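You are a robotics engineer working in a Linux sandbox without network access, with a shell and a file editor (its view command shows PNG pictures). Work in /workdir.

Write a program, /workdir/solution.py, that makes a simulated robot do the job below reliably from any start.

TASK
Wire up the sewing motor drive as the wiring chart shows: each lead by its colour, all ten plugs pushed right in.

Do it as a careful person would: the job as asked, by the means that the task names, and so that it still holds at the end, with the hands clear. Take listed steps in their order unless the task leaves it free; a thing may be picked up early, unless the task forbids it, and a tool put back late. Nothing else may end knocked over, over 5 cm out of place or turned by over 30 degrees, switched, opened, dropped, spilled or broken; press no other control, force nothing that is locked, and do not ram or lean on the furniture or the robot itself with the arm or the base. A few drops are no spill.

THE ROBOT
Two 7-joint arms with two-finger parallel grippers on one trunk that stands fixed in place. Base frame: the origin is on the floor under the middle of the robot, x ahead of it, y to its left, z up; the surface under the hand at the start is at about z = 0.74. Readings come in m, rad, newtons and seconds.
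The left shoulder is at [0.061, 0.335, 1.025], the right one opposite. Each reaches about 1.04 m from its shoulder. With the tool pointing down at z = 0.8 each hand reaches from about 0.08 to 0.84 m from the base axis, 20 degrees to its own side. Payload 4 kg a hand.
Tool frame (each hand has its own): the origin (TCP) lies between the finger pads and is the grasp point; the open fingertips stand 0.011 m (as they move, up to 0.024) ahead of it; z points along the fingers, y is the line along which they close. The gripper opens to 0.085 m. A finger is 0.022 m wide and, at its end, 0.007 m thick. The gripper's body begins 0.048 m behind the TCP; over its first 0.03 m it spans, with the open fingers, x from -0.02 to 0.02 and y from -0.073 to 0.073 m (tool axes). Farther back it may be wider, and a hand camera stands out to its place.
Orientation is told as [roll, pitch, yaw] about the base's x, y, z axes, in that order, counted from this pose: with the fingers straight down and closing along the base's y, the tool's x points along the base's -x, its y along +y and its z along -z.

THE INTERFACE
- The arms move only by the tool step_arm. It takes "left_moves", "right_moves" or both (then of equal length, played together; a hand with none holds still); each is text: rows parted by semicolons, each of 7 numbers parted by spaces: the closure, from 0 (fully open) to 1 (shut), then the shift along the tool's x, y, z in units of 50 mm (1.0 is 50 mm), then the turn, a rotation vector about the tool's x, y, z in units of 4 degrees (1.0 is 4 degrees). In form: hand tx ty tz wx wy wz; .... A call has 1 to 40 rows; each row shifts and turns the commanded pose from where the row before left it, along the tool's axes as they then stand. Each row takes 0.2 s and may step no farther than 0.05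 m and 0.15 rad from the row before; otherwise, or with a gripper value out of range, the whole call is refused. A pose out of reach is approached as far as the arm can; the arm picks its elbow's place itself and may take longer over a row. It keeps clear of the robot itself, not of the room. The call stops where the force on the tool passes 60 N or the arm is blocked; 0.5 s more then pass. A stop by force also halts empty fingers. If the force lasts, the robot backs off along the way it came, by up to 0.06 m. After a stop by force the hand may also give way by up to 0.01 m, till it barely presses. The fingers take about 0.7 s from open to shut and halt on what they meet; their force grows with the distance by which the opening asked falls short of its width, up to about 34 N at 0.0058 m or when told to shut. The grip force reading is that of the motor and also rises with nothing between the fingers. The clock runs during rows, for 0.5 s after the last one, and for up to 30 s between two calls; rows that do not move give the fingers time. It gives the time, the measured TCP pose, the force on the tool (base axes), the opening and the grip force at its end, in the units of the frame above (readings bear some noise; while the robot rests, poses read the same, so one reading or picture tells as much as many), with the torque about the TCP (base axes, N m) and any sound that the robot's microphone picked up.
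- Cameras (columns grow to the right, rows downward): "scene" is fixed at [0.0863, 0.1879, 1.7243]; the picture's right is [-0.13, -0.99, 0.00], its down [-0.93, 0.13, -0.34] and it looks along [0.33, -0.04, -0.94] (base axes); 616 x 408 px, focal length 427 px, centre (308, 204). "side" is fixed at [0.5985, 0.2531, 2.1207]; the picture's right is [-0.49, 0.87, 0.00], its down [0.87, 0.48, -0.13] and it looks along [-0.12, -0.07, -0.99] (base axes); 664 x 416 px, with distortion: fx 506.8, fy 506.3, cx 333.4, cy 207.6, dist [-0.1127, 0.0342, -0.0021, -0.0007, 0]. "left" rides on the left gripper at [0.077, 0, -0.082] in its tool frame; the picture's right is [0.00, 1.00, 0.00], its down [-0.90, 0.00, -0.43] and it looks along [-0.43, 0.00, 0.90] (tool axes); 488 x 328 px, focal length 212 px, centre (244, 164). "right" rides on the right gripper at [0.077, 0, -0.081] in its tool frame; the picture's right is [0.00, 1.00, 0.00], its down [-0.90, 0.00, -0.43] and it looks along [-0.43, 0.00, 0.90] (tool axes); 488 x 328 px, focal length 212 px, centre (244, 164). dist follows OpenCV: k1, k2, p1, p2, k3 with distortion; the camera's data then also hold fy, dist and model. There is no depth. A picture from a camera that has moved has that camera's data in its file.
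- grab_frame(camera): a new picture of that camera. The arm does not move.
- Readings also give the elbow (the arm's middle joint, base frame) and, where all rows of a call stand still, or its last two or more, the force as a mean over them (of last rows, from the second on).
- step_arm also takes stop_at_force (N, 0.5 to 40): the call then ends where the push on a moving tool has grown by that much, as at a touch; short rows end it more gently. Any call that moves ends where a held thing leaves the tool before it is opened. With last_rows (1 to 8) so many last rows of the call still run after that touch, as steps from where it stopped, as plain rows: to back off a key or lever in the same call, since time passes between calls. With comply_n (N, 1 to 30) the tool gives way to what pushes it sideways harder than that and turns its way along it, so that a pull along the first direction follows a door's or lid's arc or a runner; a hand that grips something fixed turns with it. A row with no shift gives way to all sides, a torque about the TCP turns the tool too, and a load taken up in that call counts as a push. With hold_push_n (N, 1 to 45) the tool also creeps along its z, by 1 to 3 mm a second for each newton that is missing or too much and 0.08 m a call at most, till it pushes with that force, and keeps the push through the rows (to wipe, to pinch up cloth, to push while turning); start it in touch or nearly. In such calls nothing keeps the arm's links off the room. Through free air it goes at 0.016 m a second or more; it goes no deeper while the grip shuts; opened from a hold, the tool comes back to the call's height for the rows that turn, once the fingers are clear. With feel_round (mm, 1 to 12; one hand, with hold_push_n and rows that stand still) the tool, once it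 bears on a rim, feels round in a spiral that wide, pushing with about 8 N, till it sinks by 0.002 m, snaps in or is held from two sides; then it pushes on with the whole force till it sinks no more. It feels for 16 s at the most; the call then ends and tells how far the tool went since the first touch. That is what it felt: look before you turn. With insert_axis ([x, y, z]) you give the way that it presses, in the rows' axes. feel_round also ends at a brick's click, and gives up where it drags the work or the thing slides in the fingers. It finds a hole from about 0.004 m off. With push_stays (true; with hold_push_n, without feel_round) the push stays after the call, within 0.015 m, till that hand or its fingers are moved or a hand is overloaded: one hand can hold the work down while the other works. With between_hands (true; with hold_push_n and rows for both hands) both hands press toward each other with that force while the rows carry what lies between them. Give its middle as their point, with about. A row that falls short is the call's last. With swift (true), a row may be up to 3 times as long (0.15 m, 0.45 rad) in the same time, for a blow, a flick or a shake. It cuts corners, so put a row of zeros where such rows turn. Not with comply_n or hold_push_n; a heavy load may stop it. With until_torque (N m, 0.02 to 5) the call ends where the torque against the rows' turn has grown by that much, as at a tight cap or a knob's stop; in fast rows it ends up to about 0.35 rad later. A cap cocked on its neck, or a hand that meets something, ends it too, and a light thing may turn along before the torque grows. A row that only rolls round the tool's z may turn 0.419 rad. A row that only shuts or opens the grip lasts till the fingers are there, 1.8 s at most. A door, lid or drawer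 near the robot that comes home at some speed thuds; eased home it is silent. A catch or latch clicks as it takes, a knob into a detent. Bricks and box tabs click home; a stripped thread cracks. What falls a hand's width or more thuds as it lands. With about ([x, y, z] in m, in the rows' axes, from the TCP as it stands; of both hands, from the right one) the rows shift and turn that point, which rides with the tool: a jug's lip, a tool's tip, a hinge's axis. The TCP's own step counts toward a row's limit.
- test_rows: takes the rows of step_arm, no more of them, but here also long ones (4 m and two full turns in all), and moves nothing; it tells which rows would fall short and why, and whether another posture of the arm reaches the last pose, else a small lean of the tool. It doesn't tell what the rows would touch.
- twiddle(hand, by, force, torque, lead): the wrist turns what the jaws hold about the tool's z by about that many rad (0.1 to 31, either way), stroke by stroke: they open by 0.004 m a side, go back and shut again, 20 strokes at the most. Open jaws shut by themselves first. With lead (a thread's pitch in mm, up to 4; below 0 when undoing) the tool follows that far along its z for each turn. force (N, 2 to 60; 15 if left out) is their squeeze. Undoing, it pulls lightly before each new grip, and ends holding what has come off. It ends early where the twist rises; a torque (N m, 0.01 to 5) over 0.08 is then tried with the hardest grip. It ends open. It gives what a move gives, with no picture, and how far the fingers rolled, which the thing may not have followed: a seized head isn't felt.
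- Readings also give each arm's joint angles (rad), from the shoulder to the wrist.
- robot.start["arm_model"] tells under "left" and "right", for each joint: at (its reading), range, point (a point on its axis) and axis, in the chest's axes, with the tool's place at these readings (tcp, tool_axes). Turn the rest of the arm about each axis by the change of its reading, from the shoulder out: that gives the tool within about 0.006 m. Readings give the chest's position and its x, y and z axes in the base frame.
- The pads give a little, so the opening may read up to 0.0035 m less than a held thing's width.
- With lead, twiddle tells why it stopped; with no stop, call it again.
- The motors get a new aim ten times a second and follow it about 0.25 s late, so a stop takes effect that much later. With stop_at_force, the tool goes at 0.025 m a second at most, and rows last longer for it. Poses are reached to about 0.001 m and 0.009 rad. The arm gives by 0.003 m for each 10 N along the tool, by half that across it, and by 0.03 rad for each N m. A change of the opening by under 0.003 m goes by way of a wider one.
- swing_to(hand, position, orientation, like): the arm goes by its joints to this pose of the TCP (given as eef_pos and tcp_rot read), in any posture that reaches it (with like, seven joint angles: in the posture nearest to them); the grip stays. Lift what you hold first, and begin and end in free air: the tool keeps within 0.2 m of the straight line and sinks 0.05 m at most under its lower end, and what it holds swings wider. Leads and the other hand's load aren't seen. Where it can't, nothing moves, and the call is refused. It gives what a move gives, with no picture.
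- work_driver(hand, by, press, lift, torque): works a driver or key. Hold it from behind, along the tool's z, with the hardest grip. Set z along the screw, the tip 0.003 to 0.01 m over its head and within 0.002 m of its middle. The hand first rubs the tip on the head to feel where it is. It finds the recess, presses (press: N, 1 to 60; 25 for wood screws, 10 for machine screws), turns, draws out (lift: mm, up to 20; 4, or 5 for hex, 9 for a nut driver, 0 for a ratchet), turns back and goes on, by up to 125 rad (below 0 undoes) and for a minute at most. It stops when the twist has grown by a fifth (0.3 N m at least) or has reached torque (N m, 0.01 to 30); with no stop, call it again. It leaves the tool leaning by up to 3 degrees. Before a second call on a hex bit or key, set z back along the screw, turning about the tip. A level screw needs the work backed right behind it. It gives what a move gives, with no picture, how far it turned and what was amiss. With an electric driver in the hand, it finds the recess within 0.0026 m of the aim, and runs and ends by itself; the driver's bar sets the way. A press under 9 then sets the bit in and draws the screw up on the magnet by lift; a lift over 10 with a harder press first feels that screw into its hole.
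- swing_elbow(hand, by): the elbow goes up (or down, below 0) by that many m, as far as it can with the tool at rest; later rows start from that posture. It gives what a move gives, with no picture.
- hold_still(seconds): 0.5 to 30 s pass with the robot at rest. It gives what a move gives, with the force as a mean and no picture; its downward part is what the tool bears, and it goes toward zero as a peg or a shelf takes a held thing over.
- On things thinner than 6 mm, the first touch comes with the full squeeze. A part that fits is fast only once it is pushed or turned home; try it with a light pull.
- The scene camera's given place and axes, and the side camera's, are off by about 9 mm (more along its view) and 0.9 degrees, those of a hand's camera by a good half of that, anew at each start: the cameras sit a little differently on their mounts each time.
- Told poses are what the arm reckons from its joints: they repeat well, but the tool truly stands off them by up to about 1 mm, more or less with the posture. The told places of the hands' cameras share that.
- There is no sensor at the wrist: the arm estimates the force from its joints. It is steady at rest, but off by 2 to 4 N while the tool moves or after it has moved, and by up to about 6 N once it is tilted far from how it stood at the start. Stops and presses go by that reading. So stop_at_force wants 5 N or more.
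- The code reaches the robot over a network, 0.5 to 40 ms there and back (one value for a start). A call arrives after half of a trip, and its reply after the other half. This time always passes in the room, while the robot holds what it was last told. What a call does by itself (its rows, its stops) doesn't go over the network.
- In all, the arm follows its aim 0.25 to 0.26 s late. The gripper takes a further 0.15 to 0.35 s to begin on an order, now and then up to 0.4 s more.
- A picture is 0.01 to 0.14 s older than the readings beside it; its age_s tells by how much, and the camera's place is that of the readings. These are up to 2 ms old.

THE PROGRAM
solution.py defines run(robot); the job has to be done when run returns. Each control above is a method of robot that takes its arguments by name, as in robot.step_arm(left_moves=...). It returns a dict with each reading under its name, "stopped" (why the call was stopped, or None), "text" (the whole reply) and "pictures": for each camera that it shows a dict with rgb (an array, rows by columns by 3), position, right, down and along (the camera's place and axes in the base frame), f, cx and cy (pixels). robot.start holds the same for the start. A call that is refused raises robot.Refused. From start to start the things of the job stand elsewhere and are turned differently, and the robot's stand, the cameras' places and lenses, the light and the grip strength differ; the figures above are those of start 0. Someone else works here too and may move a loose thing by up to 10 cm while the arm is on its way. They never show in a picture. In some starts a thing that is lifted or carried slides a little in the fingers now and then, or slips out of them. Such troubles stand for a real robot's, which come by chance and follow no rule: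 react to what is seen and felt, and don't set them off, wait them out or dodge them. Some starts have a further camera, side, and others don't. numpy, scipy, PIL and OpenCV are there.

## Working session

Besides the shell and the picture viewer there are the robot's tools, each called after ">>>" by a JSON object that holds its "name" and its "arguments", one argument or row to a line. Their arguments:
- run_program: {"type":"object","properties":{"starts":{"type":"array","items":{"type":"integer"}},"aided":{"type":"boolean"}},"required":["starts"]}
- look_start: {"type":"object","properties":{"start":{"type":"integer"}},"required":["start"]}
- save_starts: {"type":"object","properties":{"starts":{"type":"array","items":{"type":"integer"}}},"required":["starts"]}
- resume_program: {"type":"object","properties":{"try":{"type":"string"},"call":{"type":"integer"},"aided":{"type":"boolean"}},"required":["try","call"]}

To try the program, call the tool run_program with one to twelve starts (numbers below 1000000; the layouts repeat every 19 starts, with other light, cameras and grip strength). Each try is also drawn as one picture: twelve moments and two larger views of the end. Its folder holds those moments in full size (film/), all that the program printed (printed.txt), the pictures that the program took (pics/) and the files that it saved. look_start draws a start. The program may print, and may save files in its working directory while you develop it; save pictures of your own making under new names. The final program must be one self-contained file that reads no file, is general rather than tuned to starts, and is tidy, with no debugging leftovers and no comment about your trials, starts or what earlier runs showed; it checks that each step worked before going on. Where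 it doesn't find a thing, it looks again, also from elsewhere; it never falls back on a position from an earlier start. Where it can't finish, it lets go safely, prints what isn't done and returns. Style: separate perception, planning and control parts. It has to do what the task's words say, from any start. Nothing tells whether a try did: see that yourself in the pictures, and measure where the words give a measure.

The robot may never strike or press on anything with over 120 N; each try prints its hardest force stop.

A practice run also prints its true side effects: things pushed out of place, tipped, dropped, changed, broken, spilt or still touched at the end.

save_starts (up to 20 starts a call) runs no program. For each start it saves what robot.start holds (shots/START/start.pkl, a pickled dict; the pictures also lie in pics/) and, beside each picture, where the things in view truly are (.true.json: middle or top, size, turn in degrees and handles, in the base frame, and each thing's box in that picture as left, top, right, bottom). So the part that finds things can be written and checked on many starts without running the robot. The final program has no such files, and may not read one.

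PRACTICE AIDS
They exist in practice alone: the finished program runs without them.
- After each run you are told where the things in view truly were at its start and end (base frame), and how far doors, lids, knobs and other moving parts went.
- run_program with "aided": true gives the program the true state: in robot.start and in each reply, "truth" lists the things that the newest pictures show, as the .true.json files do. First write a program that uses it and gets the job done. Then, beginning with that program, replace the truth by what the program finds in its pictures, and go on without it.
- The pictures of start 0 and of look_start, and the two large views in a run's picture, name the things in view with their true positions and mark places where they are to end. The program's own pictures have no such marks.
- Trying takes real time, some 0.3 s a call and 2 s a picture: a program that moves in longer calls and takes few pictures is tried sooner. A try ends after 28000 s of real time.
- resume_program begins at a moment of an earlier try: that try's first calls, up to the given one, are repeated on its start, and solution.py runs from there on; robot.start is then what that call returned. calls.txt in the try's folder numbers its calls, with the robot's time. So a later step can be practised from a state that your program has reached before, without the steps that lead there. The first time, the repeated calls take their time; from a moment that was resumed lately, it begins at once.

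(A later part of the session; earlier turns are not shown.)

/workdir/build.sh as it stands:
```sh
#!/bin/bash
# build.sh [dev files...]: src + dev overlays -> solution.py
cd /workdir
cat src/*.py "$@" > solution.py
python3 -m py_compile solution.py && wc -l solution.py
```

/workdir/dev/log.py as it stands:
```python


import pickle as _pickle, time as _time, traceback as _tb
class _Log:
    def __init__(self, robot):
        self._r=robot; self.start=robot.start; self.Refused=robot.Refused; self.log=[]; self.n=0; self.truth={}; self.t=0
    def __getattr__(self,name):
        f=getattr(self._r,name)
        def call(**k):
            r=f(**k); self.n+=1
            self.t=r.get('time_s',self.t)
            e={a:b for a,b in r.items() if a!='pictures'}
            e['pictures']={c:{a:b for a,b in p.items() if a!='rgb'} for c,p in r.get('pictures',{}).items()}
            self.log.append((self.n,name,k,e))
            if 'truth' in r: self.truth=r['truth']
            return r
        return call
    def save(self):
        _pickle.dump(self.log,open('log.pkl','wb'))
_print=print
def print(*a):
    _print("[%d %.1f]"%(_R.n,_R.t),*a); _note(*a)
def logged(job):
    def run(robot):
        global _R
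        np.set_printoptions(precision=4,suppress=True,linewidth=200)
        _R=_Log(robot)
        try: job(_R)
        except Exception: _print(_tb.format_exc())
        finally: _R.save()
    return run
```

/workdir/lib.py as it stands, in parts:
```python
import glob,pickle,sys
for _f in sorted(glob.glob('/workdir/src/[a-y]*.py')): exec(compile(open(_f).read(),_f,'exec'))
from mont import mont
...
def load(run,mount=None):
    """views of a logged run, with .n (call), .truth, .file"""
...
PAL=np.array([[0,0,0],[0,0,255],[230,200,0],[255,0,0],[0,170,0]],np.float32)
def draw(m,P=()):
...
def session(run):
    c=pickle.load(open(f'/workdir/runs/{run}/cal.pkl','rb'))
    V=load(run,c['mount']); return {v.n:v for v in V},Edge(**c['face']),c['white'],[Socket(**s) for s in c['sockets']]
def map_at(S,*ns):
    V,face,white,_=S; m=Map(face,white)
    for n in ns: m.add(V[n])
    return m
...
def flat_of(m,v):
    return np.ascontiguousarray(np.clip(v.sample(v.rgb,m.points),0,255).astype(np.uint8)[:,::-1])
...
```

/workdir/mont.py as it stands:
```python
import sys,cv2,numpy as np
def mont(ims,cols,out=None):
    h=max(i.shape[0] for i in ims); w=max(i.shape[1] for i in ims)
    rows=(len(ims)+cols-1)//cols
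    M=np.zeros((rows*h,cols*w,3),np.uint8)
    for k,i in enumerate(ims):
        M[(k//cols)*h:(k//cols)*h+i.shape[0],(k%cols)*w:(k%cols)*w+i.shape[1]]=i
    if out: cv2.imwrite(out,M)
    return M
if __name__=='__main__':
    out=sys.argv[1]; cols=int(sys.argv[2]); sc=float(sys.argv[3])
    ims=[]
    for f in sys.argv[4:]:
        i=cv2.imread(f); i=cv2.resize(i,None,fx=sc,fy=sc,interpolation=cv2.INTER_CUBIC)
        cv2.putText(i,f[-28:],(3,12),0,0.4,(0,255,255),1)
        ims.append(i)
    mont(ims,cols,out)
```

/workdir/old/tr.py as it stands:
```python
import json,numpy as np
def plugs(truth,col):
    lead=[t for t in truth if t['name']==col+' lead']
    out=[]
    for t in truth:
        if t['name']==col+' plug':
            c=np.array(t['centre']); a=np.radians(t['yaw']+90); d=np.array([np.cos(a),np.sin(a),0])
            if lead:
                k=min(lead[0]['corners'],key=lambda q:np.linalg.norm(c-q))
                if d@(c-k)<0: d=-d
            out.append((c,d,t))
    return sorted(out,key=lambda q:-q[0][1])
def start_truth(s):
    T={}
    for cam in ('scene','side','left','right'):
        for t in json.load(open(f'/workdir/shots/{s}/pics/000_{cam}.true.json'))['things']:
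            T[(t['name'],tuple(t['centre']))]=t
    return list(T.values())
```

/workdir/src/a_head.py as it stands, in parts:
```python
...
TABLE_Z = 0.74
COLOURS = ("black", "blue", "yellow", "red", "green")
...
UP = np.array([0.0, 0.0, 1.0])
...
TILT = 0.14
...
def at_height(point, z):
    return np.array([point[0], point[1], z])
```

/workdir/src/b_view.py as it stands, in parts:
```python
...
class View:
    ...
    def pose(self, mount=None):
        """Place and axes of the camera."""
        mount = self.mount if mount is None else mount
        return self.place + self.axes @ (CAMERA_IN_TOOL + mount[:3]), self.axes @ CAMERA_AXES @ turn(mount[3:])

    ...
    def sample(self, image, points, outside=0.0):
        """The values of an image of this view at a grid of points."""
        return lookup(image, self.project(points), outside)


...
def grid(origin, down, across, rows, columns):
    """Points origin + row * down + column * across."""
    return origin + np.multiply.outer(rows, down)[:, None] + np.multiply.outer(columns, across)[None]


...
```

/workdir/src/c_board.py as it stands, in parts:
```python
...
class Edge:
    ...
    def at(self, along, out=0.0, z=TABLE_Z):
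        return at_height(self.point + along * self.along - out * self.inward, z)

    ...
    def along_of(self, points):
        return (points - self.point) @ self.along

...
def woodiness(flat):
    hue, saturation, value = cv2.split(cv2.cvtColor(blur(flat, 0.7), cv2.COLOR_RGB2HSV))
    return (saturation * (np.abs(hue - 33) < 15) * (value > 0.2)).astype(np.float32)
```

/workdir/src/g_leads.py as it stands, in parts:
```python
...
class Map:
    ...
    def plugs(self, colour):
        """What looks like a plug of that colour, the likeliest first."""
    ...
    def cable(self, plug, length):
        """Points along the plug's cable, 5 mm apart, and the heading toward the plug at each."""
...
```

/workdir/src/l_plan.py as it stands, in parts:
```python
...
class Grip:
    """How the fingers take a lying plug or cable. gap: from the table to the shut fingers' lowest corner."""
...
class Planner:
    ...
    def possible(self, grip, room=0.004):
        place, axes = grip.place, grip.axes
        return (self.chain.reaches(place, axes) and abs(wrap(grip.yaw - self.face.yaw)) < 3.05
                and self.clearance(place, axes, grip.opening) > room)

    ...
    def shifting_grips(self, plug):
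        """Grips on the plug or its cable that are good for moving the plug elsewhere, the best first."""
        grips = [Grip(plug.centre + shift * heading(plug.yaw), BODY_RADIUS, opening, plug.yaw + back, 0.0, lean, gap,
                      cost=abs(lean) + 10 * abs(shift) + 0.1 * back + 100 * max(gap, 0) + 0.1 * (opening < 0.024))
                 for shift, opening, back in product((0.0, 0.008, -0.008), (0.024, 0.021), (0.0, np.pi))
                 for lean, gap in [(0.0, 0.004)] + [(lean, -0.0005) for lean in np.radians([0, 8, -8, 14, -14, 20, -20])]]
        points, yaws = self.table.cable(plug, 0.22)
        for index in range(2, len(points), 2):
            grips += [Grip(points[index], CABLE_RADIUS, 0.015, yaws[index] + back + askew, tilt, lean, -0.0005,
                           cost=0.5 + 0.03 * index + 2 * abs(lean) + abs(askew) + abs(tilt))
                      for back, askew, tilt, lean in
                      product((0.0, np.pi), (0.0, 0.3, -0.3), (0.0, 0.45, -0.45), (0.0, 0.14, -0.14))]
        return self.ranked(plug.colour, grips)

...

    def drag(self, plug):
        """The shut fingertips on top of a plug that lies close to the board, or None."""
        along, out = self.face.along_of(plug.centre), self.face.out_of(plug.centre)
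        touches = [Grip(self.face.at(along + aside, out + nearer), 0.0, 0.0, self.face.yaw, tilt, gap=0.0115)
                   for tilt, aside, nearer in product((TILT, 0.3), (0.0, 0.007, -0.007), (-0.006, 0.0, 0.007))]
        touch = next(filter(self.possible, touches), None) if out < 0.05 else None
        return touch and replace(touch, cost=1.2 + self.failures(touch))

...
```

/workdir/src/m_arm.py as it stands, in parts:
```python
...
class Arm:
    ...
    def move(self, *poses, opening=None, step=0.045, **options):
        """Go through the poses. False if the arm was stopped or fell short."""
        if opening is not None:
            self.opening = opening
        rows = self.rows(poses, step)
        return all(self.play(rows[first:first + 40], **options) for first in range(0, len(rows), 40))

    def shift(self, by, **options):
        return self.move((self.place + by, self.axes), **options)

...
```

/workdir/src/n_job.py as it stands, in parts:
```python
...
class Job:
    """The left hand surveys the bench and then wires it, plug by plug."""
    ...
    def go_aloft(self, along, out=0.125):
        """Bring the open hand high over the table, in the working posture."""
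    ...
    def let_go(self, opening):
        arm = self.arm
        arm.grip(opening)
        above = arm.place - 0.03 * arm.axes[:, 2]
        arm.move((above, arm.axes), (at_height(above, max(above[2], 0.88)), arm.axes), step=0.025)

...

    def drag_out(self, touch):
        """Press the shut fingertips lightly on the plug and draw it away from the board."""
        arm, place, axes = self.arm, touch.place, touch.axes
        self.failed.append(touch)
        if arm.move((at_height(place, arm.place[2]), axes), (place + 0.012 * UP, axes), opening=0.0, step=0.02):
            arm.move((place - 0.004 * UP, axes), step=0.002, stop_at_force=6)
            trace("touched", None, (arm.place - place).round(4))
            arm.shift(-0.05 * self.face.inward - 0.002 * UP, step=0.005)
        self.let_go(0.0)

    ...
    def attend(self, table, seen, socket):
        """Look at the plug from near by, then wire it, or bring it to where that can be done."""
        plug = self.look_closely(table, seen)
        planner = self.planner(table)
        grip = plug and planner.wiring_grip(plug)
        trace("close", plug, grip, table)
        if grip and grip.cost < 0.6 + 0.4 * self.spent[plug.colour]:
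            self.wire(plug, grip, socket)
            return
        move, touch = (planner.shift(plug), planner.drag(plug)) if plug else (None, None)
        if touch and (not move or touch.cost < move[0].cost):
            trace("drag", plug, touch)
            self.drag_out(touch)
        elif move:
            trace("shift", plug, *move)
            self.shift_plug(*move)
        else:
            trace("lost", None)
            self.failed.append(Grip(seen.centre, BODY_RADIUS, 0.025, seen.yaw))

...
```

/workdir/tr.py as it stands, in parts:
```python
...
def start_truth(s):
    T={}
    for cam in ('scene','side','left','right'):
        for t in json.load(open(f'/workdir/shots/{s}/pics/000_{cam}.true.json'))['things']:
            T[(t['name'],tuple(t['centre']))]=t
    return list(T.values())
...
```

```bash
cd /workdir && python3 sh.py 012_start9; python3 - <<'E'
from lib import *
S=session('012_start9'); print(sorted(S[0])[:8],S[0][2].mount); m=map_at(S,2,4)
a=draw(m,[p for c in range(5) for p in m.plugs(c)[:2]])
print([(p.centre,p.score) for p in m.plugs(0)])
save('a',mont([a,flat_of(m,S[0][2]),flat_of(m,S[0][4])],1),1.1)
E
```

```text
012_start9
  4 black 1 [0.529 0.121] 90 0.91 |z0.5 c- |drag r0.0 o0 yaw-0 t8 l0 gap11.5 cost1.20 out0.021  |touched [0.0003 0.0004 0.0003]
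  15 black 1 [0.529 0.119] 87 0.99 |z0.5 c- |drag r0.0 o0 yaw-0 t8 l0 gap11.5 cost2.20 out0.021  |touched [0.0002 -0.0004 0.0002]
  26 black 1 [0.529 0.119] 89 0.96 |z0.5 c- |drag r0.0 o0 yaw-0 t8 l0 gap11.5 cost3.20 out0.021  |touched [0.0006 -0.0005 0.0003]
  37 black 1 [0.529 0.12] 89 0.97 |z0.5 c- |drag r0.0 o0 yaw-0 t8 l0 gap11.5 cost4.20 out0.021  |touched [0.0005 -0.0004 0.0004]
  48 black 1 [0.529 0.119] 90 0.93 |z0.5 c- |cable l8 c3.88 0.034,-0.112,-57>0.185,-0.013,-57 |missed 15.0 mm wide 4.2 mm off.
  59 blue 2 [0.49 0.183] 96 0.98 |z-0.5 c0.82 | [-2.9 0.5 21.3] 90 |pushed -0.2 SNAP
[2, 4, 6, 13, 15, 17, 24, 26] [ 0.0039  0.0057 -0.0108  0.0007  0.0011  0.0004]
[(array([ 0.5199, -0.2576,  0.7465]), np.float32(0.9775905)), (array([0.5287, 0.121 , 0.7465]), np.float32(0.91108924))]
```

View /workdir/view/a.png

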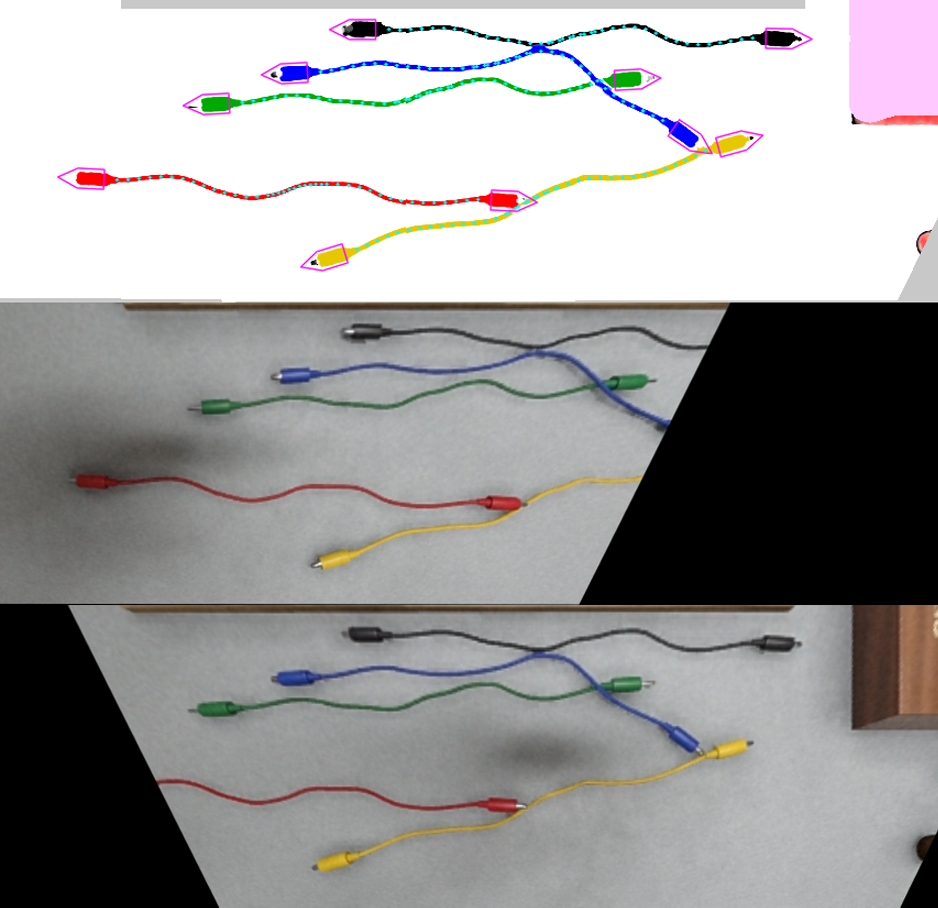

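```bash
cd /workdir && python3 - <<'E'
import pickle
for n,name,k,e in pickle.load(open('runs/012_start9/log.pkl','rb')):
    if 6<=n<=13 or 52<=n<=56: print(n,name,e.get('left_eef_pos'),e.get('left_ft_force'),e.get('left_gripper_width'),(e.get('stopped') or '')[:150],[(t['centre'],t['yaw']) for t in e.get('truth') or [] if t['name']=='black plug'][:1])
E
```

```text
6 grab_frame None None None  [([0.528, 0.119, 0.746], -176.0)]
7 step_arm [0.5285, 0.1196, 0.7894] [0.0, -0.1, 0.4] 0.0  [([0.528, 0.119, 0.746], -176.0)]
8 step_arm [0.5288, 0.1204, 0.7771] [0.8, 0.5, 0.2] 0.0 stopped in row 9 (left hand): the force on the tool changed by as much as was asked; the commanded pose now lies on the row's line, as far along as th [([0.528, 0.119, 0.746], -174.0)]
9 step_arm [0.4777, 0.1207, 0.7759] [0.7, -0.2, -0.7] 0.0  [([0.528, 0.119, 0.746], -176.0)]
10 step_arm [0.478, 0.1207, 0.776] [0.7, -0.1, -0.6] 0.0  [([0.528, 0.119, 0.746], -176.0)]
11 step_arm [0.4741, 0.1199, 0.8795] [0.9, 0.3, -0.8] 0.0  [([0.528, 0.119, 0.746], -176.0)]
12 step_arm [0.4354, 0.1802, 0.985] [0.8, -0.3, 0.8] 0.0847  [([0.528, 0.119, 0.746], -176.0)]
13 grab_frame None None None  [([0.528, 0.119, 0.746], -176.0)]
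52 step_arm [0.5066, -0.054, 0.789] [-0.3, 0.6, -0.4] 0.015  [([0.528, 0.119, 0.746], -177.0)]
53 step_arm [0.5154, -0.0618, 0.7711] [-2.2, 1.7, 7.2] 0.015  [([0.528, 0.119, 0.746], -177.0)]
54 step_arm [0.5154, -0.0618, 0.7712] [-1.7, 1.9, 6.8] 0.015  [([0.528, 0.119, 0.746], -177.0)]
55 step_arm [0.5045, -0.0531, 0.8761] [1.3, 0.8, -0.2] 0.015  [([0.528, 0.119, 0.747], -171.0)]
56 step_arm [0.4224, -0.1044, 0.9851] [0.0, 0.1, 0.1] 0.0847  [([0.528, 0.119, 0.747], -171.0)]
```

```bash
cd /workdir && python3 - <<'E'
from lib import *
for s in range(19):
    T=start_truth(s); P=[t for t in T if 'plug' in t['name']]
    xs=np.array([t['centre'][0] for t in P]); 
    face=min((0.505,0.555,0.605,0.655),key=lambda f:abs(f-0.036-xs.max()) if f>xs.max()+0.015 else 9)
    print(s,face,[(t['name'][:3],round(face-t['centre'][0],3),t['centre'][1]) for t in P if face-t['centre'][0]<0.045])
S=session('012_start9'); V,face,white,so=S
v=V[6]; print(v.pose()[0],face.at(0))
for h in (0.0,0.006,0.012,0.018):
    outs=np.arange(-0.01,0.03,0.001)
    pts=grid(face.at(face.along_of(v.pose()[0]),0,TABLE_Z+h),-face.inward,face.along,outs,np.arange(0.0,0.02,0.002))
    print(h,v.sample(woodiness(v.rgb/white),pts).mean(1).round(1)[::2])
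E
```

```text
0 0.505 []
1 0.555 []
2 0.505 [('bla', 0.034, -0.188), ('blu', 0.037, -0.103)]
3 0.555 [('blu', 0.034, -0.088)]
4 0.655 [('yel', 0.035, 0.031)]
5 0.505 [('blu', 0.04, -0.062)]
6 0.505 [('blu', 0.04, 0.321), ('blu', 0.027, -0.052)]
7 0.605 [('blu', 0.038, -0.117)]
8 0.555 [('blu', 0.041, 0.29), ('blu', 0.032, -0.084)]
9 0.555 [('bla', 0.027, 0.119), ('bla', 0.035, -0.255)]
10 0.605 []
11 0.505 [('bla', 0.019, 0.166), ('bla', 0.042, -0.201), ('blu', 0.02, -0.1)]
12 0.555 []
13 0.655 [('bla', 0.031, 0.211), ('bla', 0.029, -0.162), ('gre', 0.042, 0.387)]
14 0.555 []
15 0.555 [('blu', 0.034, 0.25)]
16 0.555 [('bla', 0.043, 0.149)]
17 0.505 [('bla', 0.034, 0.146), ('blu', 0.041, -0.027)]
18 0.555 []
[0.4572 0.0662 0.9712] [0.555 0.05  0.74 ]
0.0 [0.  0.1 0.3 0.4 0.4 0.5 0.5 0.2 0.  0.  0.  0.  0.  0.  0.  0.  0.  0.  0.  0. ]
0.006 [0.  0.  0.1 0.2 0.3 0.4 0.4 0.5 0.2 0.  0.  0.  0.  0.  0.  0.  0.  0.  0.  0. ]
0.012 [0.  0.  0.  0.  0.2 0.3 0.4 0.4 0.5 0.3 0.  0.  0.  0.  0.  0.  0.  0.  0.  0. ]
0.018 [0.  0.  0.  0.  0.  0.1 0.3 0.4 0.4 0.5 0.4 0.1 0.  0.  0.  0.  0.  0.  0.  0. ]
```

```bash
cd /workdir && python3 - <<'E'
from lib import *
ims=[]
for s in (11,13,17,8,15,16,12,14,18,10):
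    T=start_truth(s); P=[t for t in T if 'plug' in t['name']]
    xs=np.array([t['centre'][0] for t in P]); 
    face=min((0.505,0.555,0.605,0.655),key=lambda f:abs(f-0.036-xs.max()) if f>xs.max()+0.015 else 9)
    cam='scene'; j=json.load(open(f'shots/{s}/pics/000_{cam}.json')); im=cv2.imread(f'shots/{s}/pics/000_{cam}.png')[...,::-1]
    im2=np.full((260,760,3),255,np.uint8); im2[:8,130:680]=(200,150,90)
    px=lambda p:(int((0.44-p[1])*1000),int((face-p[0])*1000))
    for t in T:
        if 'lead' in t['name']:
            c=PAL[COLOURS.index(t['name'].split()[0])].tolist(); cv2.polylines(im2,[np.array([px(p) for p in t['corners']])],False,c,3)
        elif 'plug' in t['name']: cv2.circle(im2,px(t['centre']),7,PAL[COLOURS.index(t['name'].split()[0])].tolist(),-1)
    cv2.putText(im2,str(s),(5,30),0,1,(255,0,255),2); im2[-1]=0; ims.append(im2)
save('a',mont(ims,2),0.8)
E
```

```text
(no output)
```

View /workdir/view/a.png

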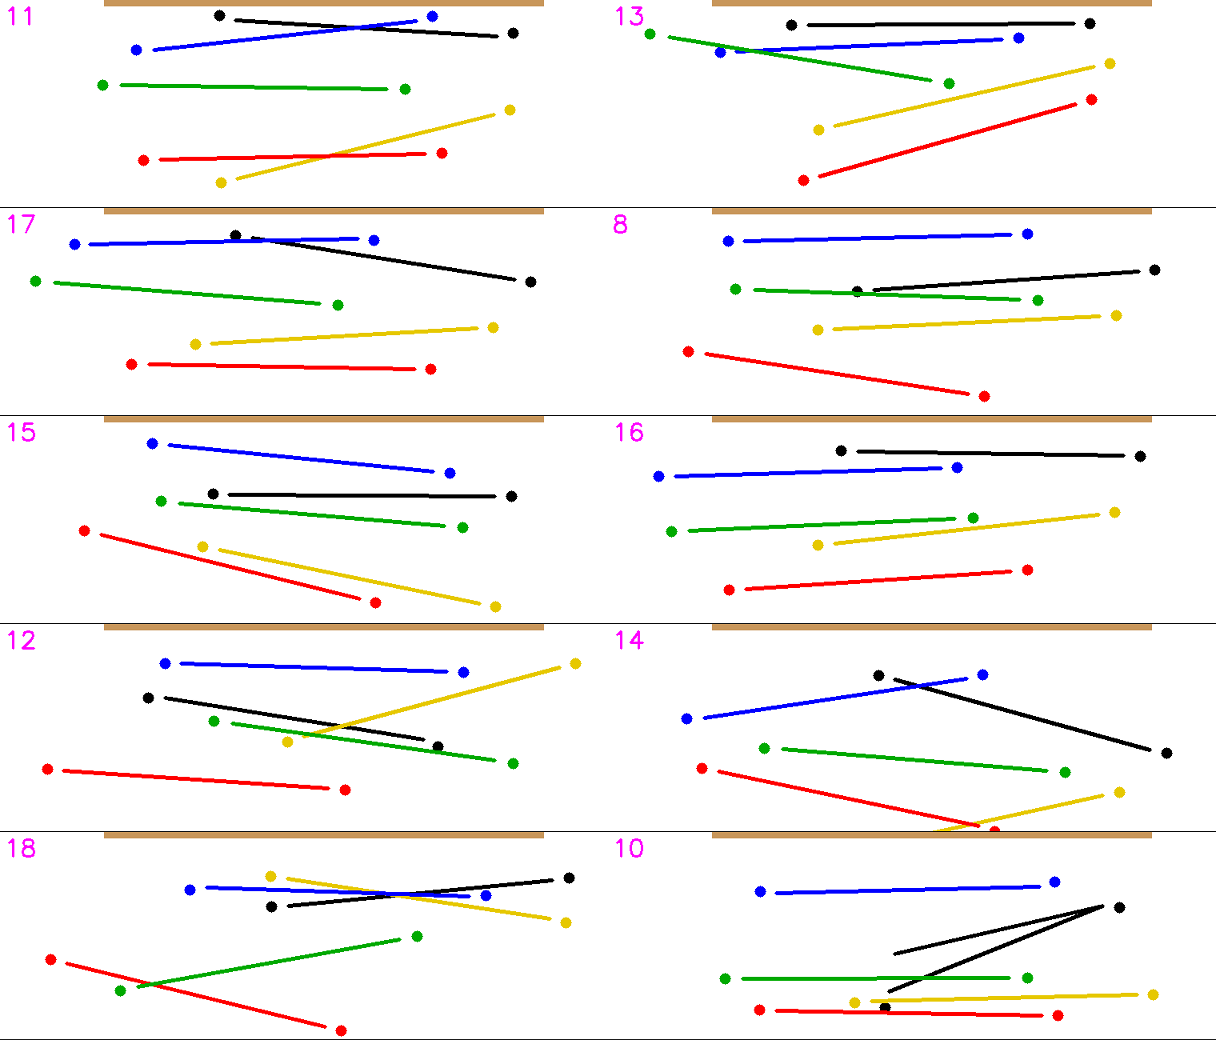

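```bash
cd /workdir && python3 mkres.py 010_start9 18 6 && cat > dev/x.py <<'E'

def _exp(self):
    arm,face=self.arm,self.face
    tp=lambda: [(t['centre'],t['yaw']) for t in _R.truth if t['name']=='black plug' and t['centre'][1]>-0.1]
    for y,gap,n in ((0.119,0.0115,0.002),(0.07,0.003,0.002),(0.07,0.003,0.004)):
        self.go_aloft(0.05)
        g=Grip(face.at(y-0.05,0.022),0.0,0.0,face.yaw,0.1,gap=gap); place,axes=g.place,g.axes
        arm.move((at_height(place,0.86),axes),(place+0.015*UP,axes),opening=0.0)
        arm.move((place-0.006*UP,axes),step=0.002,stop_at_force=6)
        print('touch',y,(arm.place-place).round(4),tp())
        p=arm.place-n*UP
        for k in range(1,6):
            arm.move((p-0.01*k*face.inward,axes),step=0.005)
            print(k,arm.place,_R.log[-1][3]['left_ft_force'],tp())
        self.let_go(0.0); print('end',tp())
        if tp()[0][0][0]<0.515: break
Job.wire_loose_plugs=_exp
E
./build.sh dev/log.py dev/trace.py dev/resume.py dev/x.py
```

```text
1237 solution.py
[]
1254 solution.py
```

>>> {"name": "resume_program", "arguments": {
  "try": "010_start9",
  "call": 18,
  "aided": true
}}

```text
start 9: the program ran to its end; ended at 43 s after 10 calls; force stops 0; side effects: none; picture: runs/013_start9/film.png
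truly, at the start (base frame, m): black lead middle [0.525, -0.068, 0.742]; black plug middle [0.528, 0.119, 0.746], turned -176.0 degrees; black plug middle [0.52, -0.255, 0.746], turned -177.0 degrees; yellow lead middle [0.372, -0.032, 0.742]; yellow plug middle [0.321, 0.147, 0.746], turned -159.0 degrees; yellow plug middle [0.424, -0.212, 0.746], turned -157.0 degrees; blue lead middle [0.49, -0.001, 0.744]; blue plug middle [0.489, 0.183, 0.746], turned 3.0 degrees; blue plug middle [0.433, -0.17, 0.747], turned 128.0 degrees; red lead middle [0.382, 0.181, 0.742]; red plug middle [0.392, 0.368, 0.746], turned -177.0 degrees; red plug middle [0.373, -0.005, 0.746], turned -177.0 degrees; green lead middle [0.472, 0.068, 0.742]; green plug middle [0.46, 0.257, 0.746], turned -172.0 degrees; green plug middle [0.482, -0.12, 0.746], turned -11.0 degrees; brown darning wool middle [0.332, -0.4, 0.761], turned -90.0 degrees
truly, at the end (base frame, m): black lead middle [0.506, -0.068, 0.746]; black plug middle [0.51, 0.118, 0.746], turned 178.0 degrees; black plug middle [0.5, -0.255, 0.747], turned -1.0 degrees; yellow lead middle [0.372, -0.032, 0.742]; yellow plug middle [0.321, 0.147, 0.746], turned -159.0 degrees; yellow plug middle [0.424, -0.212, 0.746], turned -158.0 degrees; blue lead middle [0.49, -0.001, 0.744]; blue plug middle [0.489, 0.183, 0.746], turned 5.0 degrees; blue plug middle [0.433, -0.17, 0.747], turned 130.0 degrees; red lead middle [0.382, 0.181, 0.742]; red plug middle [0.373, -0.005, 0.746], turned -177.0 degrees; green lead middle [0.472, 0.068, 0.742]; green plug middle [0.46, 0.257, 0.746], turned -172.0 degrees; green plug middle [0.483, -0.12, 0.746], turned -14.0 degrees; red button tube middle [0.332, -0.55, 0.762], turned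 -90.0 degrees; yellow beeswax block middle [0.332, -0.475, 0.758], turned -90.0 degrees
[3 35.0] touch 0.119 [ 0.0013 -0.0004  0.0006] [([0.528, 0.119, 0.746], -21.0)]
[4 36.1] 1 [0.5194 0.1196 0.7764] [1.1, 3.1, 4.0] [([0.523, 0.119, 0.746], 179.0)]
[5 37.1] 2 [0.5116 0.1188 0.776 ] [0.7, 2.4, 5.4] [([0.519, 0.118, 0.746], 179.0)]
[6 38.2] 3 [0.5001 0.119  0.7753] [0.1, 3.6, 6.2] [([0.514, 0.118, 0.746], 179.0)]
[7 39.1] 4 [0.4898 0.1168 0.772 ] [1.4, 0.4, 0.9] [([0.51, 0.118, 0.746], 178.0)]
[8 40.1] 5 [0.4815 0.1192 0.7762] [1.1, 0.5, 0.3] [([0.51, 0.118, 0.746], 178.0)]
[10 42.5] end [([0.51, 0.118, 0.746], 178.0)]
```

```bash
cd /workdir && cat > ed.py <<'E'
def sub(f,a,b):
    f=f if '/' in f or f.endswith('.py') else [x for x in __import__('glob').glob('/workdir/src/'+f+'_*.py')][0]
    s=open(f).read(); assert s.count(a)==1,(f,a,s.count(a)); open(f,'w').write(s.replace(a,b))
E
python3 - <<'E'
from ed import sub
sub('l','''    def drag(self, plug):
        """The shut fingertips on top of a plug that lies close to the board, or None."""''','''    def roll(self, plug):
        """The shut fingertips on top of a plug that lies close to the board, or None."""''')
sub('l','''product((TILT, 0.3), (0.0, 0.007, -0.007), (-0.006, 0.0, 0.007))]
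        touch = next(filter(self.possible, touches), None) if out < 0.05 else None''','''product((0.1, 0.25), (0.0, 0.007, -0.007), np.arange(-0.006, 0.007, 0.002))]
        touch = next((touch for touch in touches if out < 0.05 and self.possible(touch, 0.0015)), None)''')
sub('l','self.table.cable(plug, 0.22)','self.table.cable(plug, 0.3)')
sub('n','''    def drag_out(self, touch):
        """Press the shut fingertips lightly on the plug and draw it away from the board."""''','''    def roll_out(self, touch):
        """Press the shut fingertips lightly on the plug and roll it away from the board."""''')
sub('n','''            arm.shift(-0.05 * self.face.inward - 0.002 * UP, step=0.005)
''','''            start = arm.place - 0.002 * UP
            arm.move((start, axes), (start - 0.04 * self.face.inward - 0.02 * touch.tilt * UP, axes), step=0.003)
''')
sub('n','planner.drag(plug)','planner.roll(plug)')
sub('n','self.drag_out(touch)','self.roll_out(touch)')
E
./build.sh dev/log.py dev/trace.py
```

```text
1219 solution.py
```

>>> {"name": "run_program", "arguments": {
  "starts": [4,6,9,11,13,3],
  "aided": true
}}

```text
start 4: the program ran to its end; ended at 782 s after 537 calls; force stops 0; side effects: none; picture: runs/014_start4/film.png
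truly, at the start (base frame, m): black lead middle [0.558, -0.04, 0.742]; black plug middle [0.565, 0.147, 0.746], turned -178.0 degrees; black plug middle [0.548, -0.226, 0.746], turned -176.0 degrees; yellow lead middle [0.489, -0.081, 0.745]; yellow plug middle [0.62, 0.031, 0.747], turned 103.0 degrees; yellow plug middle [0.441, -0.251, 0.747], turned 1.0 degrees; blue lead middle [0.606, 0.02, 0.742]; blue plug middle [0.603, 0.207, 0.746], turned -174.0 degrees; blue plug middle [0.609, -0.167, 0.746], turned -172.0 degrees; red lead middle [0.551, 0.133, 0.743]; red plug middle [0.59, 0.312, 0.746], turned -23.0 degrees; red plug middle [0.592, -0.037, 0.747], turned -156.0 degrees; green lead middle [0.53, 0.048, 0.744]; green plug middle [0.51, 0.234, 0.746], turned 11.0 degrees; green plug middle [0.505, -0.137, 0.746], turned 165.0 degrees; brown darning wool middle [0.432, -0.4, 0.761], turned -90.0 degrees
truly, at the end (base frame, m): black lead middle [0.549, 0.212, 0.762]; black plug middle [0.642, 0.293, 0.782], turned 110.0 degrees; black plug middle [0.641, 0.14, 0.783], turned 101.0 degrees; yellow lead middle [0.55, -0.001, 0.776]; yellow plug middle [0.642, 0.1, 0.782], turned 90.0 degrees; yellow plug middle [0.642, -0.087, 0.782], turned 89.0 degrees; blue lead middle [0.558, 0.155, 0.76]; blue plug middle [0.642, 0.213, 0.782], turned 90.0 degrees; blue plug middle [0.642, 0.06, 0.782], turned 89.0 degrees; red lead middle [0.591, 0.05, 0.768]; red plug middle [0.641, 0.0, 0.747], turned -171.0 degrees; red plug middle [0.554, -0.073, 0.749], turned -169.0 degrees; green lead middle [0.556, -0.113, 0.761]; green plug middle [0.644, -0.02, 0.782], turned -89.0 degrees; green plug middle [0.644, -0.207, 0.782], turned 91.0 degrees; red button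 tube middle [0.432, -0.55, 0.762], turned -90.0 degrees
[537 781.6] filled 8

start 6: the program ran to its end; ended at 532 s after 342 calls; force stops 0; side effects: none; picture: runs/014_start6/film.png
truly, at the start (base frame, m): black lead middle [0.417, -0.005, 0.743]; black plug middle [0.363, 0.173, 0.747], turned -171.0 degrees; black plug middle [0.443, -0.189, 0.746], turned 3.0 degrees; yellow lead middle [0.352, 0.022, 0.742]; yellow plug middle [0.347, 0.209, 0.746], turned -174.0 degrees; yellow plug middle [0.355, -0.164, 0.746], turned -171.0 degrees; blue lead middle [0.471, 0.134, 0.742]; blue plug middle [0.465, 0.321, 0.746], turned -173.0 degrees; blue plug middle [0.478, -0.052, 0.746], turned -172.0 degrees; red lead middle [0.293, 0.175, 0.742]; red plug middle [0.318, 0.36, 0.746], turned 178.0 degrees; red plug middle [0.268, -0.01, 0.746], turned 178.0 degrees; green lead middle [0.398, 0.073, 0.742]; green plug middle [0.408, 0.261, 0.746], turned -177.0 degrees; green plug middle [0.387, -0.115, 0.746], turned -177.0 degrees; case lid middle [0.5, -0.405, 0.776], turned -180.0 degrees
truly, at the end (base frame, m): black lead middle [0.399, 0.22, 0.761]; black plug middle [0.492, 0.293, 0.782], turned -82.0 degrees; black plug middle [0.492, 0.14, 0.782], turned 94.0 degrees; yellow lead middle [0.403, 0.006, 0.764]; yellow plug middle [0.492, 0.1, 0.782], turned 86.0 degrees; yellow plug middle [0.492, -0.087, 0.782], turned 88.0 degrees; blue lead middle [0.413, 0.167, 0.765]; blue plug middle [0.492, 0.213, 0.782], turned 89.0 degrees; blue plug middle [0.492, 0.06, 0.782], turned 90.0 degrees; red lead middle [0.401, -0.069, 0.765]; red plug middle [0.492, 0.02, 0.782], turned 90.0 degrees; red plug middle [0.492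, -0.159, 0.782], turned 103.0 degrees; green lead middle [0.403, -0.114, 0.762]; green plug middle [0.494, -0.02, 0.782], turned 90.0 degrees; green plug middle [0.494, -0.207, 0.782], turned 59.0 degrees; red button tube middle [0.282, -0.55, 0.762], turned -90.0 degrees
[342 532.4] filled 10

start 9: the program ran to its end; ended at 507 s after 322 calls; force stops 0; side effects: none; picture: runs/014_start9/film.png
truly, at the start (base frame, m): black lead middle [0.525, -0.068, 0.742]; black plug middle [0.528, 0.119, 0.746], turned -176.0 degrees; black plug middle [0.52, -0.255, 0.746], turned -177.0 degrees; yellow lead middle [0.372, -0.032, 0.742]; yellow plug middle [0.321, 0.147, 0.746], turned -159.0 degrees; yellow plug middle [0.424, -0.212, 0.746], turned -157.0 degrees; blue lead middle [0.49, -0.001, 0.744]; blue plug middle [0.489, 0.183, 0.746], turned 3.0 degrees; blue plug middle [0.433, -0.17, 0.747], turned 128.0 degrees; red lead middle [0.382, 0.181, 0.742]; red plug middle [0.392, 0.368, 0.746], turned -177.0 degrees; red plug middle [0.373, -0.005, 0.746], turned -177.0 degrees; green lead middle [0.472, 0.068, 0.742]; green plug middle [0.46, 0.257, 0.746], turned -172.0 degrees; green plug middle [0.482, -0.12, 0.746], turned -11.0 degrees; brown darning wool middle [0.332, -0.4, 0.761], turned -90.0 degrees
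truly, at the end (base frame, m): black lead middle [0.449, 0.214, 0.77]; black plug middle [0.542, 0.293, 0.782], turned -82.0 degrees; black plug middle [0.542, 0.14, 0.782], turned -92.0 degrees; yellow lead middle [0.452, 0.006, 0.765]; yellow plug middle [0.542, 0.1, 0.782], turned 110.0 degrees; yellow plug middle [0.542, -0.087, 0.782], turned 78.0 degrees; blue lead middle [0.449, 0.137, 0.76]; blue plug middle [0.542, 0.213, 0.782], turned 116.0 degrees; blue plug middle [0.542, 0.06, 0.782], turned 82.0 degrees; red lead middle [0.452, -0.07, 0.763]; red plug middle [0.542, 0.02, 0.782], turned 92.0 degrees; red plug middle [0.542, -0.159, 0.782], turned -58.0 degrees; green lead middle [0.454, -0.114, 0.761]; green plug middle [0.544, -0.02, 0.782], turned 96.0 degrees; green plug middle [0.544, -0.207, 0.782], turned -85.0 degrees; red button tube middle [0.332, -0.55, 0.762], turned -90.0 degrees
[322 506.6] filled 10

start 11: the program ran to its end; ended at 1498 s after 942 calls; force stops 0; side effects: none; picture: runs/014_start11/film.png
truly, at the start (base frame, m): black lead middle [0.454, -0.016, 0.747]; black plug middle [0.486, 0.166, 0.746], turned -16.0 degrees; black plug middle [0.463, -0.201, 0.746], turned -172.0 degrees; yellow lead middle [0.318, -0.017, 0.744]; yellow plug middle [0.276, 0.164, 0.746], turned 15.0 degrees; yellow plug middle [0.368, -0.197, 0.746], turned -164.0 degrees; blue lead middle [0.452, 0.083, 0.746]; blue plug middle [0.443, 0.269, 0.746], turned 178.0 degrees; blue plug middle [0.485, -0.1, 0.746], turned 16.0 degrees; red lead middle [0.31, 0.075, 0.742]; red plug middle [0.305, 0.261, 0.746], turned -174.0 degrees; red plug middle [0.314, -0.112, 0.746], turned -170.0 degrees; green lead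 middle [0.395, 0.122, 0.742]; green plug middle [0.398, 0.312, 0.746], turned -176.0 degrees; green plug middle [0.393, -0.066, 0.746], turned -174.0 degrees; case lid middle [0.5, -0.405, 0.776], turned -180.0 degrees
truly, at the end (base frame, m): black lead middle [0.373, 0.152, 0.759]; black plug middle [0.328, 0.292, 0.747], turned 148.0 degrees; black plug middle [0.492, 0.14, 0.782], turned 87.0 degrees; yellow lead middle [0.403, 0.007, 0.761]; yellow plug middle [0.491, 0.1, 0.781], turned -110.0 degrees; yellow plug middle [0.492, -0.087, 0.782], turned -56.0 degrees; blue lead middle [0.396, 0.04, 0.76]; blue plug middle [0.492, 0.06, 0.782], turned -88.0 degrees; blue plug middle [0.45, -0.001, 0.749], turned -111.0 degrees; red lead middle [0.371, -0.057, 0.762]; red plug middle [0.4, 0.071, 0.749], turned 25.0 degrees; red plug middle [0.492, -0.159, 0.782], turned 9.0 degrees; green lead middle [0.405, -0.115, 0.759]; green plug middle [0.494, -0.02, 0.782], turned 96.0 degrees; green plug middle [0.494, -0.207, 0.782], turned -17.0 degrees; red button tube middle [0.282, -0.55, 0.762], turned -90.0 degrees
[942 1497.6] filled 7

start 13: the program ran to its end; ended at 538 s after 348 calls; force stops 0; side effects: none; picture: runs/014_start13/film.png
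truly, at the start (base frame, m): black lead middle [0.625, 0.024, 0.742]; black plug middle [0.624, 0.211, 0.746], turned -174.0 degrees; black plug middle [0.626, -0.162, 0.746], turned -173.0 degrees; yellow lead middle [0.535, -0.005, 0.742]; yellow plug middle [0.493, 0.177, 0.746], turned -162.0 degrees; yellow plug middle [0.576, -0.187, 0.746], turned -161.0 degrees; blue lead middle [0.6, 0.113, 0.743]; blue plug middle [0.59, 0.3, 0.747], turned 174.0 degrees; blue plug middle [0.608, -0.073, 0.746], turned -10.0 degrees; red lead middle [0.48, 0.016, 0.742]; red plug middle [0.43, 0.196, 0.746], turned -159.0 degrees; red plug middle [0.531, -0.164, 0.746], turned -159.0 degrees; green lead middle [0.581, 0.201, 0.742]; green plug middle [0.613, 0.387, 0.746], turned 176.0 degrees; green plug middle [0.55, 0.014, 0.746], turned 178.0 degrees; brown darning wool middle [0.432, -0.35, 0.761], turned -90.0 degrees
truly, at the end (base frame, m): black lead middle [0.577, 0.288, 0.807]; black plug middle [0.642, 0.343, 0.782], turned 90.0 degrees; black plug middle [0.642, 0.19, 0.783], turned 86.0 degrees; yellow lead middle [0.553, 0.057, 0.764]; yellow plug middle [0.642, 0.15, 0.782], turned -71.0 degrees; yellow plug middle [0.642, -0.037, 0.782], turned 87.0 degrees; blue lead middle [0.549, 0.179, 0.763]; blue plug middle [0.642, 0.263, 0.782], turned -92.0 degrees; blue plug middle [0.642, 0.11, 0.782], turned -85.0 degrees; red lead middle [0.552, -0.019, 0.764]; red plug middle [0.642, 0.07, 0.782], turned 107.0 degrees; red plug middle [0.642, -0.109, 0.782], turned -90.0 degrees; green lead middle [0.575, -0.036, 0.766]; green plug middle [0.644, 0.03, 0.782], turned -90.0 degrees; green plug middle [0.644, -0.157, 0.782], turned -90.0 degrees; red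 button tube middle [0.432, -0.5, 0.762], turned -90.0 degrees
[348 537.5] filled 10

start 3: the program ran to its end; ended at 530 s after 346 calls; force stops 0; side effects: none; picture: runs/014_start3/film.png
truly, at the start (base frame, m): black lead middle [0.457, -0.032, 0.742]; black plug middle [0.46, 0.154, 0.746], turned -176.0 degrees; black plug middle [0.454, -0.219, 0.746], turned -174.0 degrees; yellow lead middle [0.393, -0.058, 0.742]; yellow plug middle [0.401, 0.128, 0.746], turned 178.0 degrees; yellow plug middle [0.389, -0.245, 0.746], turned -174.0 degrees; blue lead middle [0.514, 0.099, 0.742]; blue plug middle [0.508, 0.286, 0.746], turned -173.0 degrees; blue plug middle [0.521, -0.088, 0.746], turned -172.0 degrees; red lead middle [0.385, 0.156, 0.742]; red plug middle [0.403, 0.342, 0.746], turned -180.0 degrees; red plug middle [0.369, -0.03, 0.746], turned -180.0 degrees; green lead middle [0.443, 0.089, 0.742]; green plug middle [0.455, 0.277, 0.746], turned -179.0 degrees; green plug middle [0.432, -0.1, 0.746], turned -177.0 degrees; case lid middle [0.55, -0.405, 0.776], turned -180.0 degrees
truly, at the end (base frame, m): black lead middle [0.448, 0.217, 0.762]; black plug middle [0.542, 0.293, 0.782], turned 96.0 degrees; black plug middle [0.542, 0.14, 0.783], turned 112.0 degrees; yellow lead middle [0.452, 0.013, 0.779]; yellow plug middle [0.542, 0.1, 0.782], turned -98.0 degrees; yellow plug middle [0.542, -0.087, 0.782], turned 90.0 degrees; blue lead middle [0.471, 0.106, 0.766]; blue plug middle [0.542, 0.213, 0.782], turned 77.0 degrees; blue plug middle [0.542, 0.06, 0.782], turned -89.0 degrees; red lead middle [0.484, -0.053, 0.785]; red plug middle [0.542, 0.02, 0.781], turned 148.0 degrees; red plug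 middle [0.542, -0.159, 0.782], turned -60.0 degrees; green lead middle [0.481, -0.076, 0.784]; green plug middle [0.544, -0.02, 0.782], turned 116.0 degrees; green plug middle [0.544, -0.207, 0.782], turned -91.0 degrees; red button tube middle [0.332, -0.55, 0.762], turned -90.0 degrees
[346 530.2] filled 10
```

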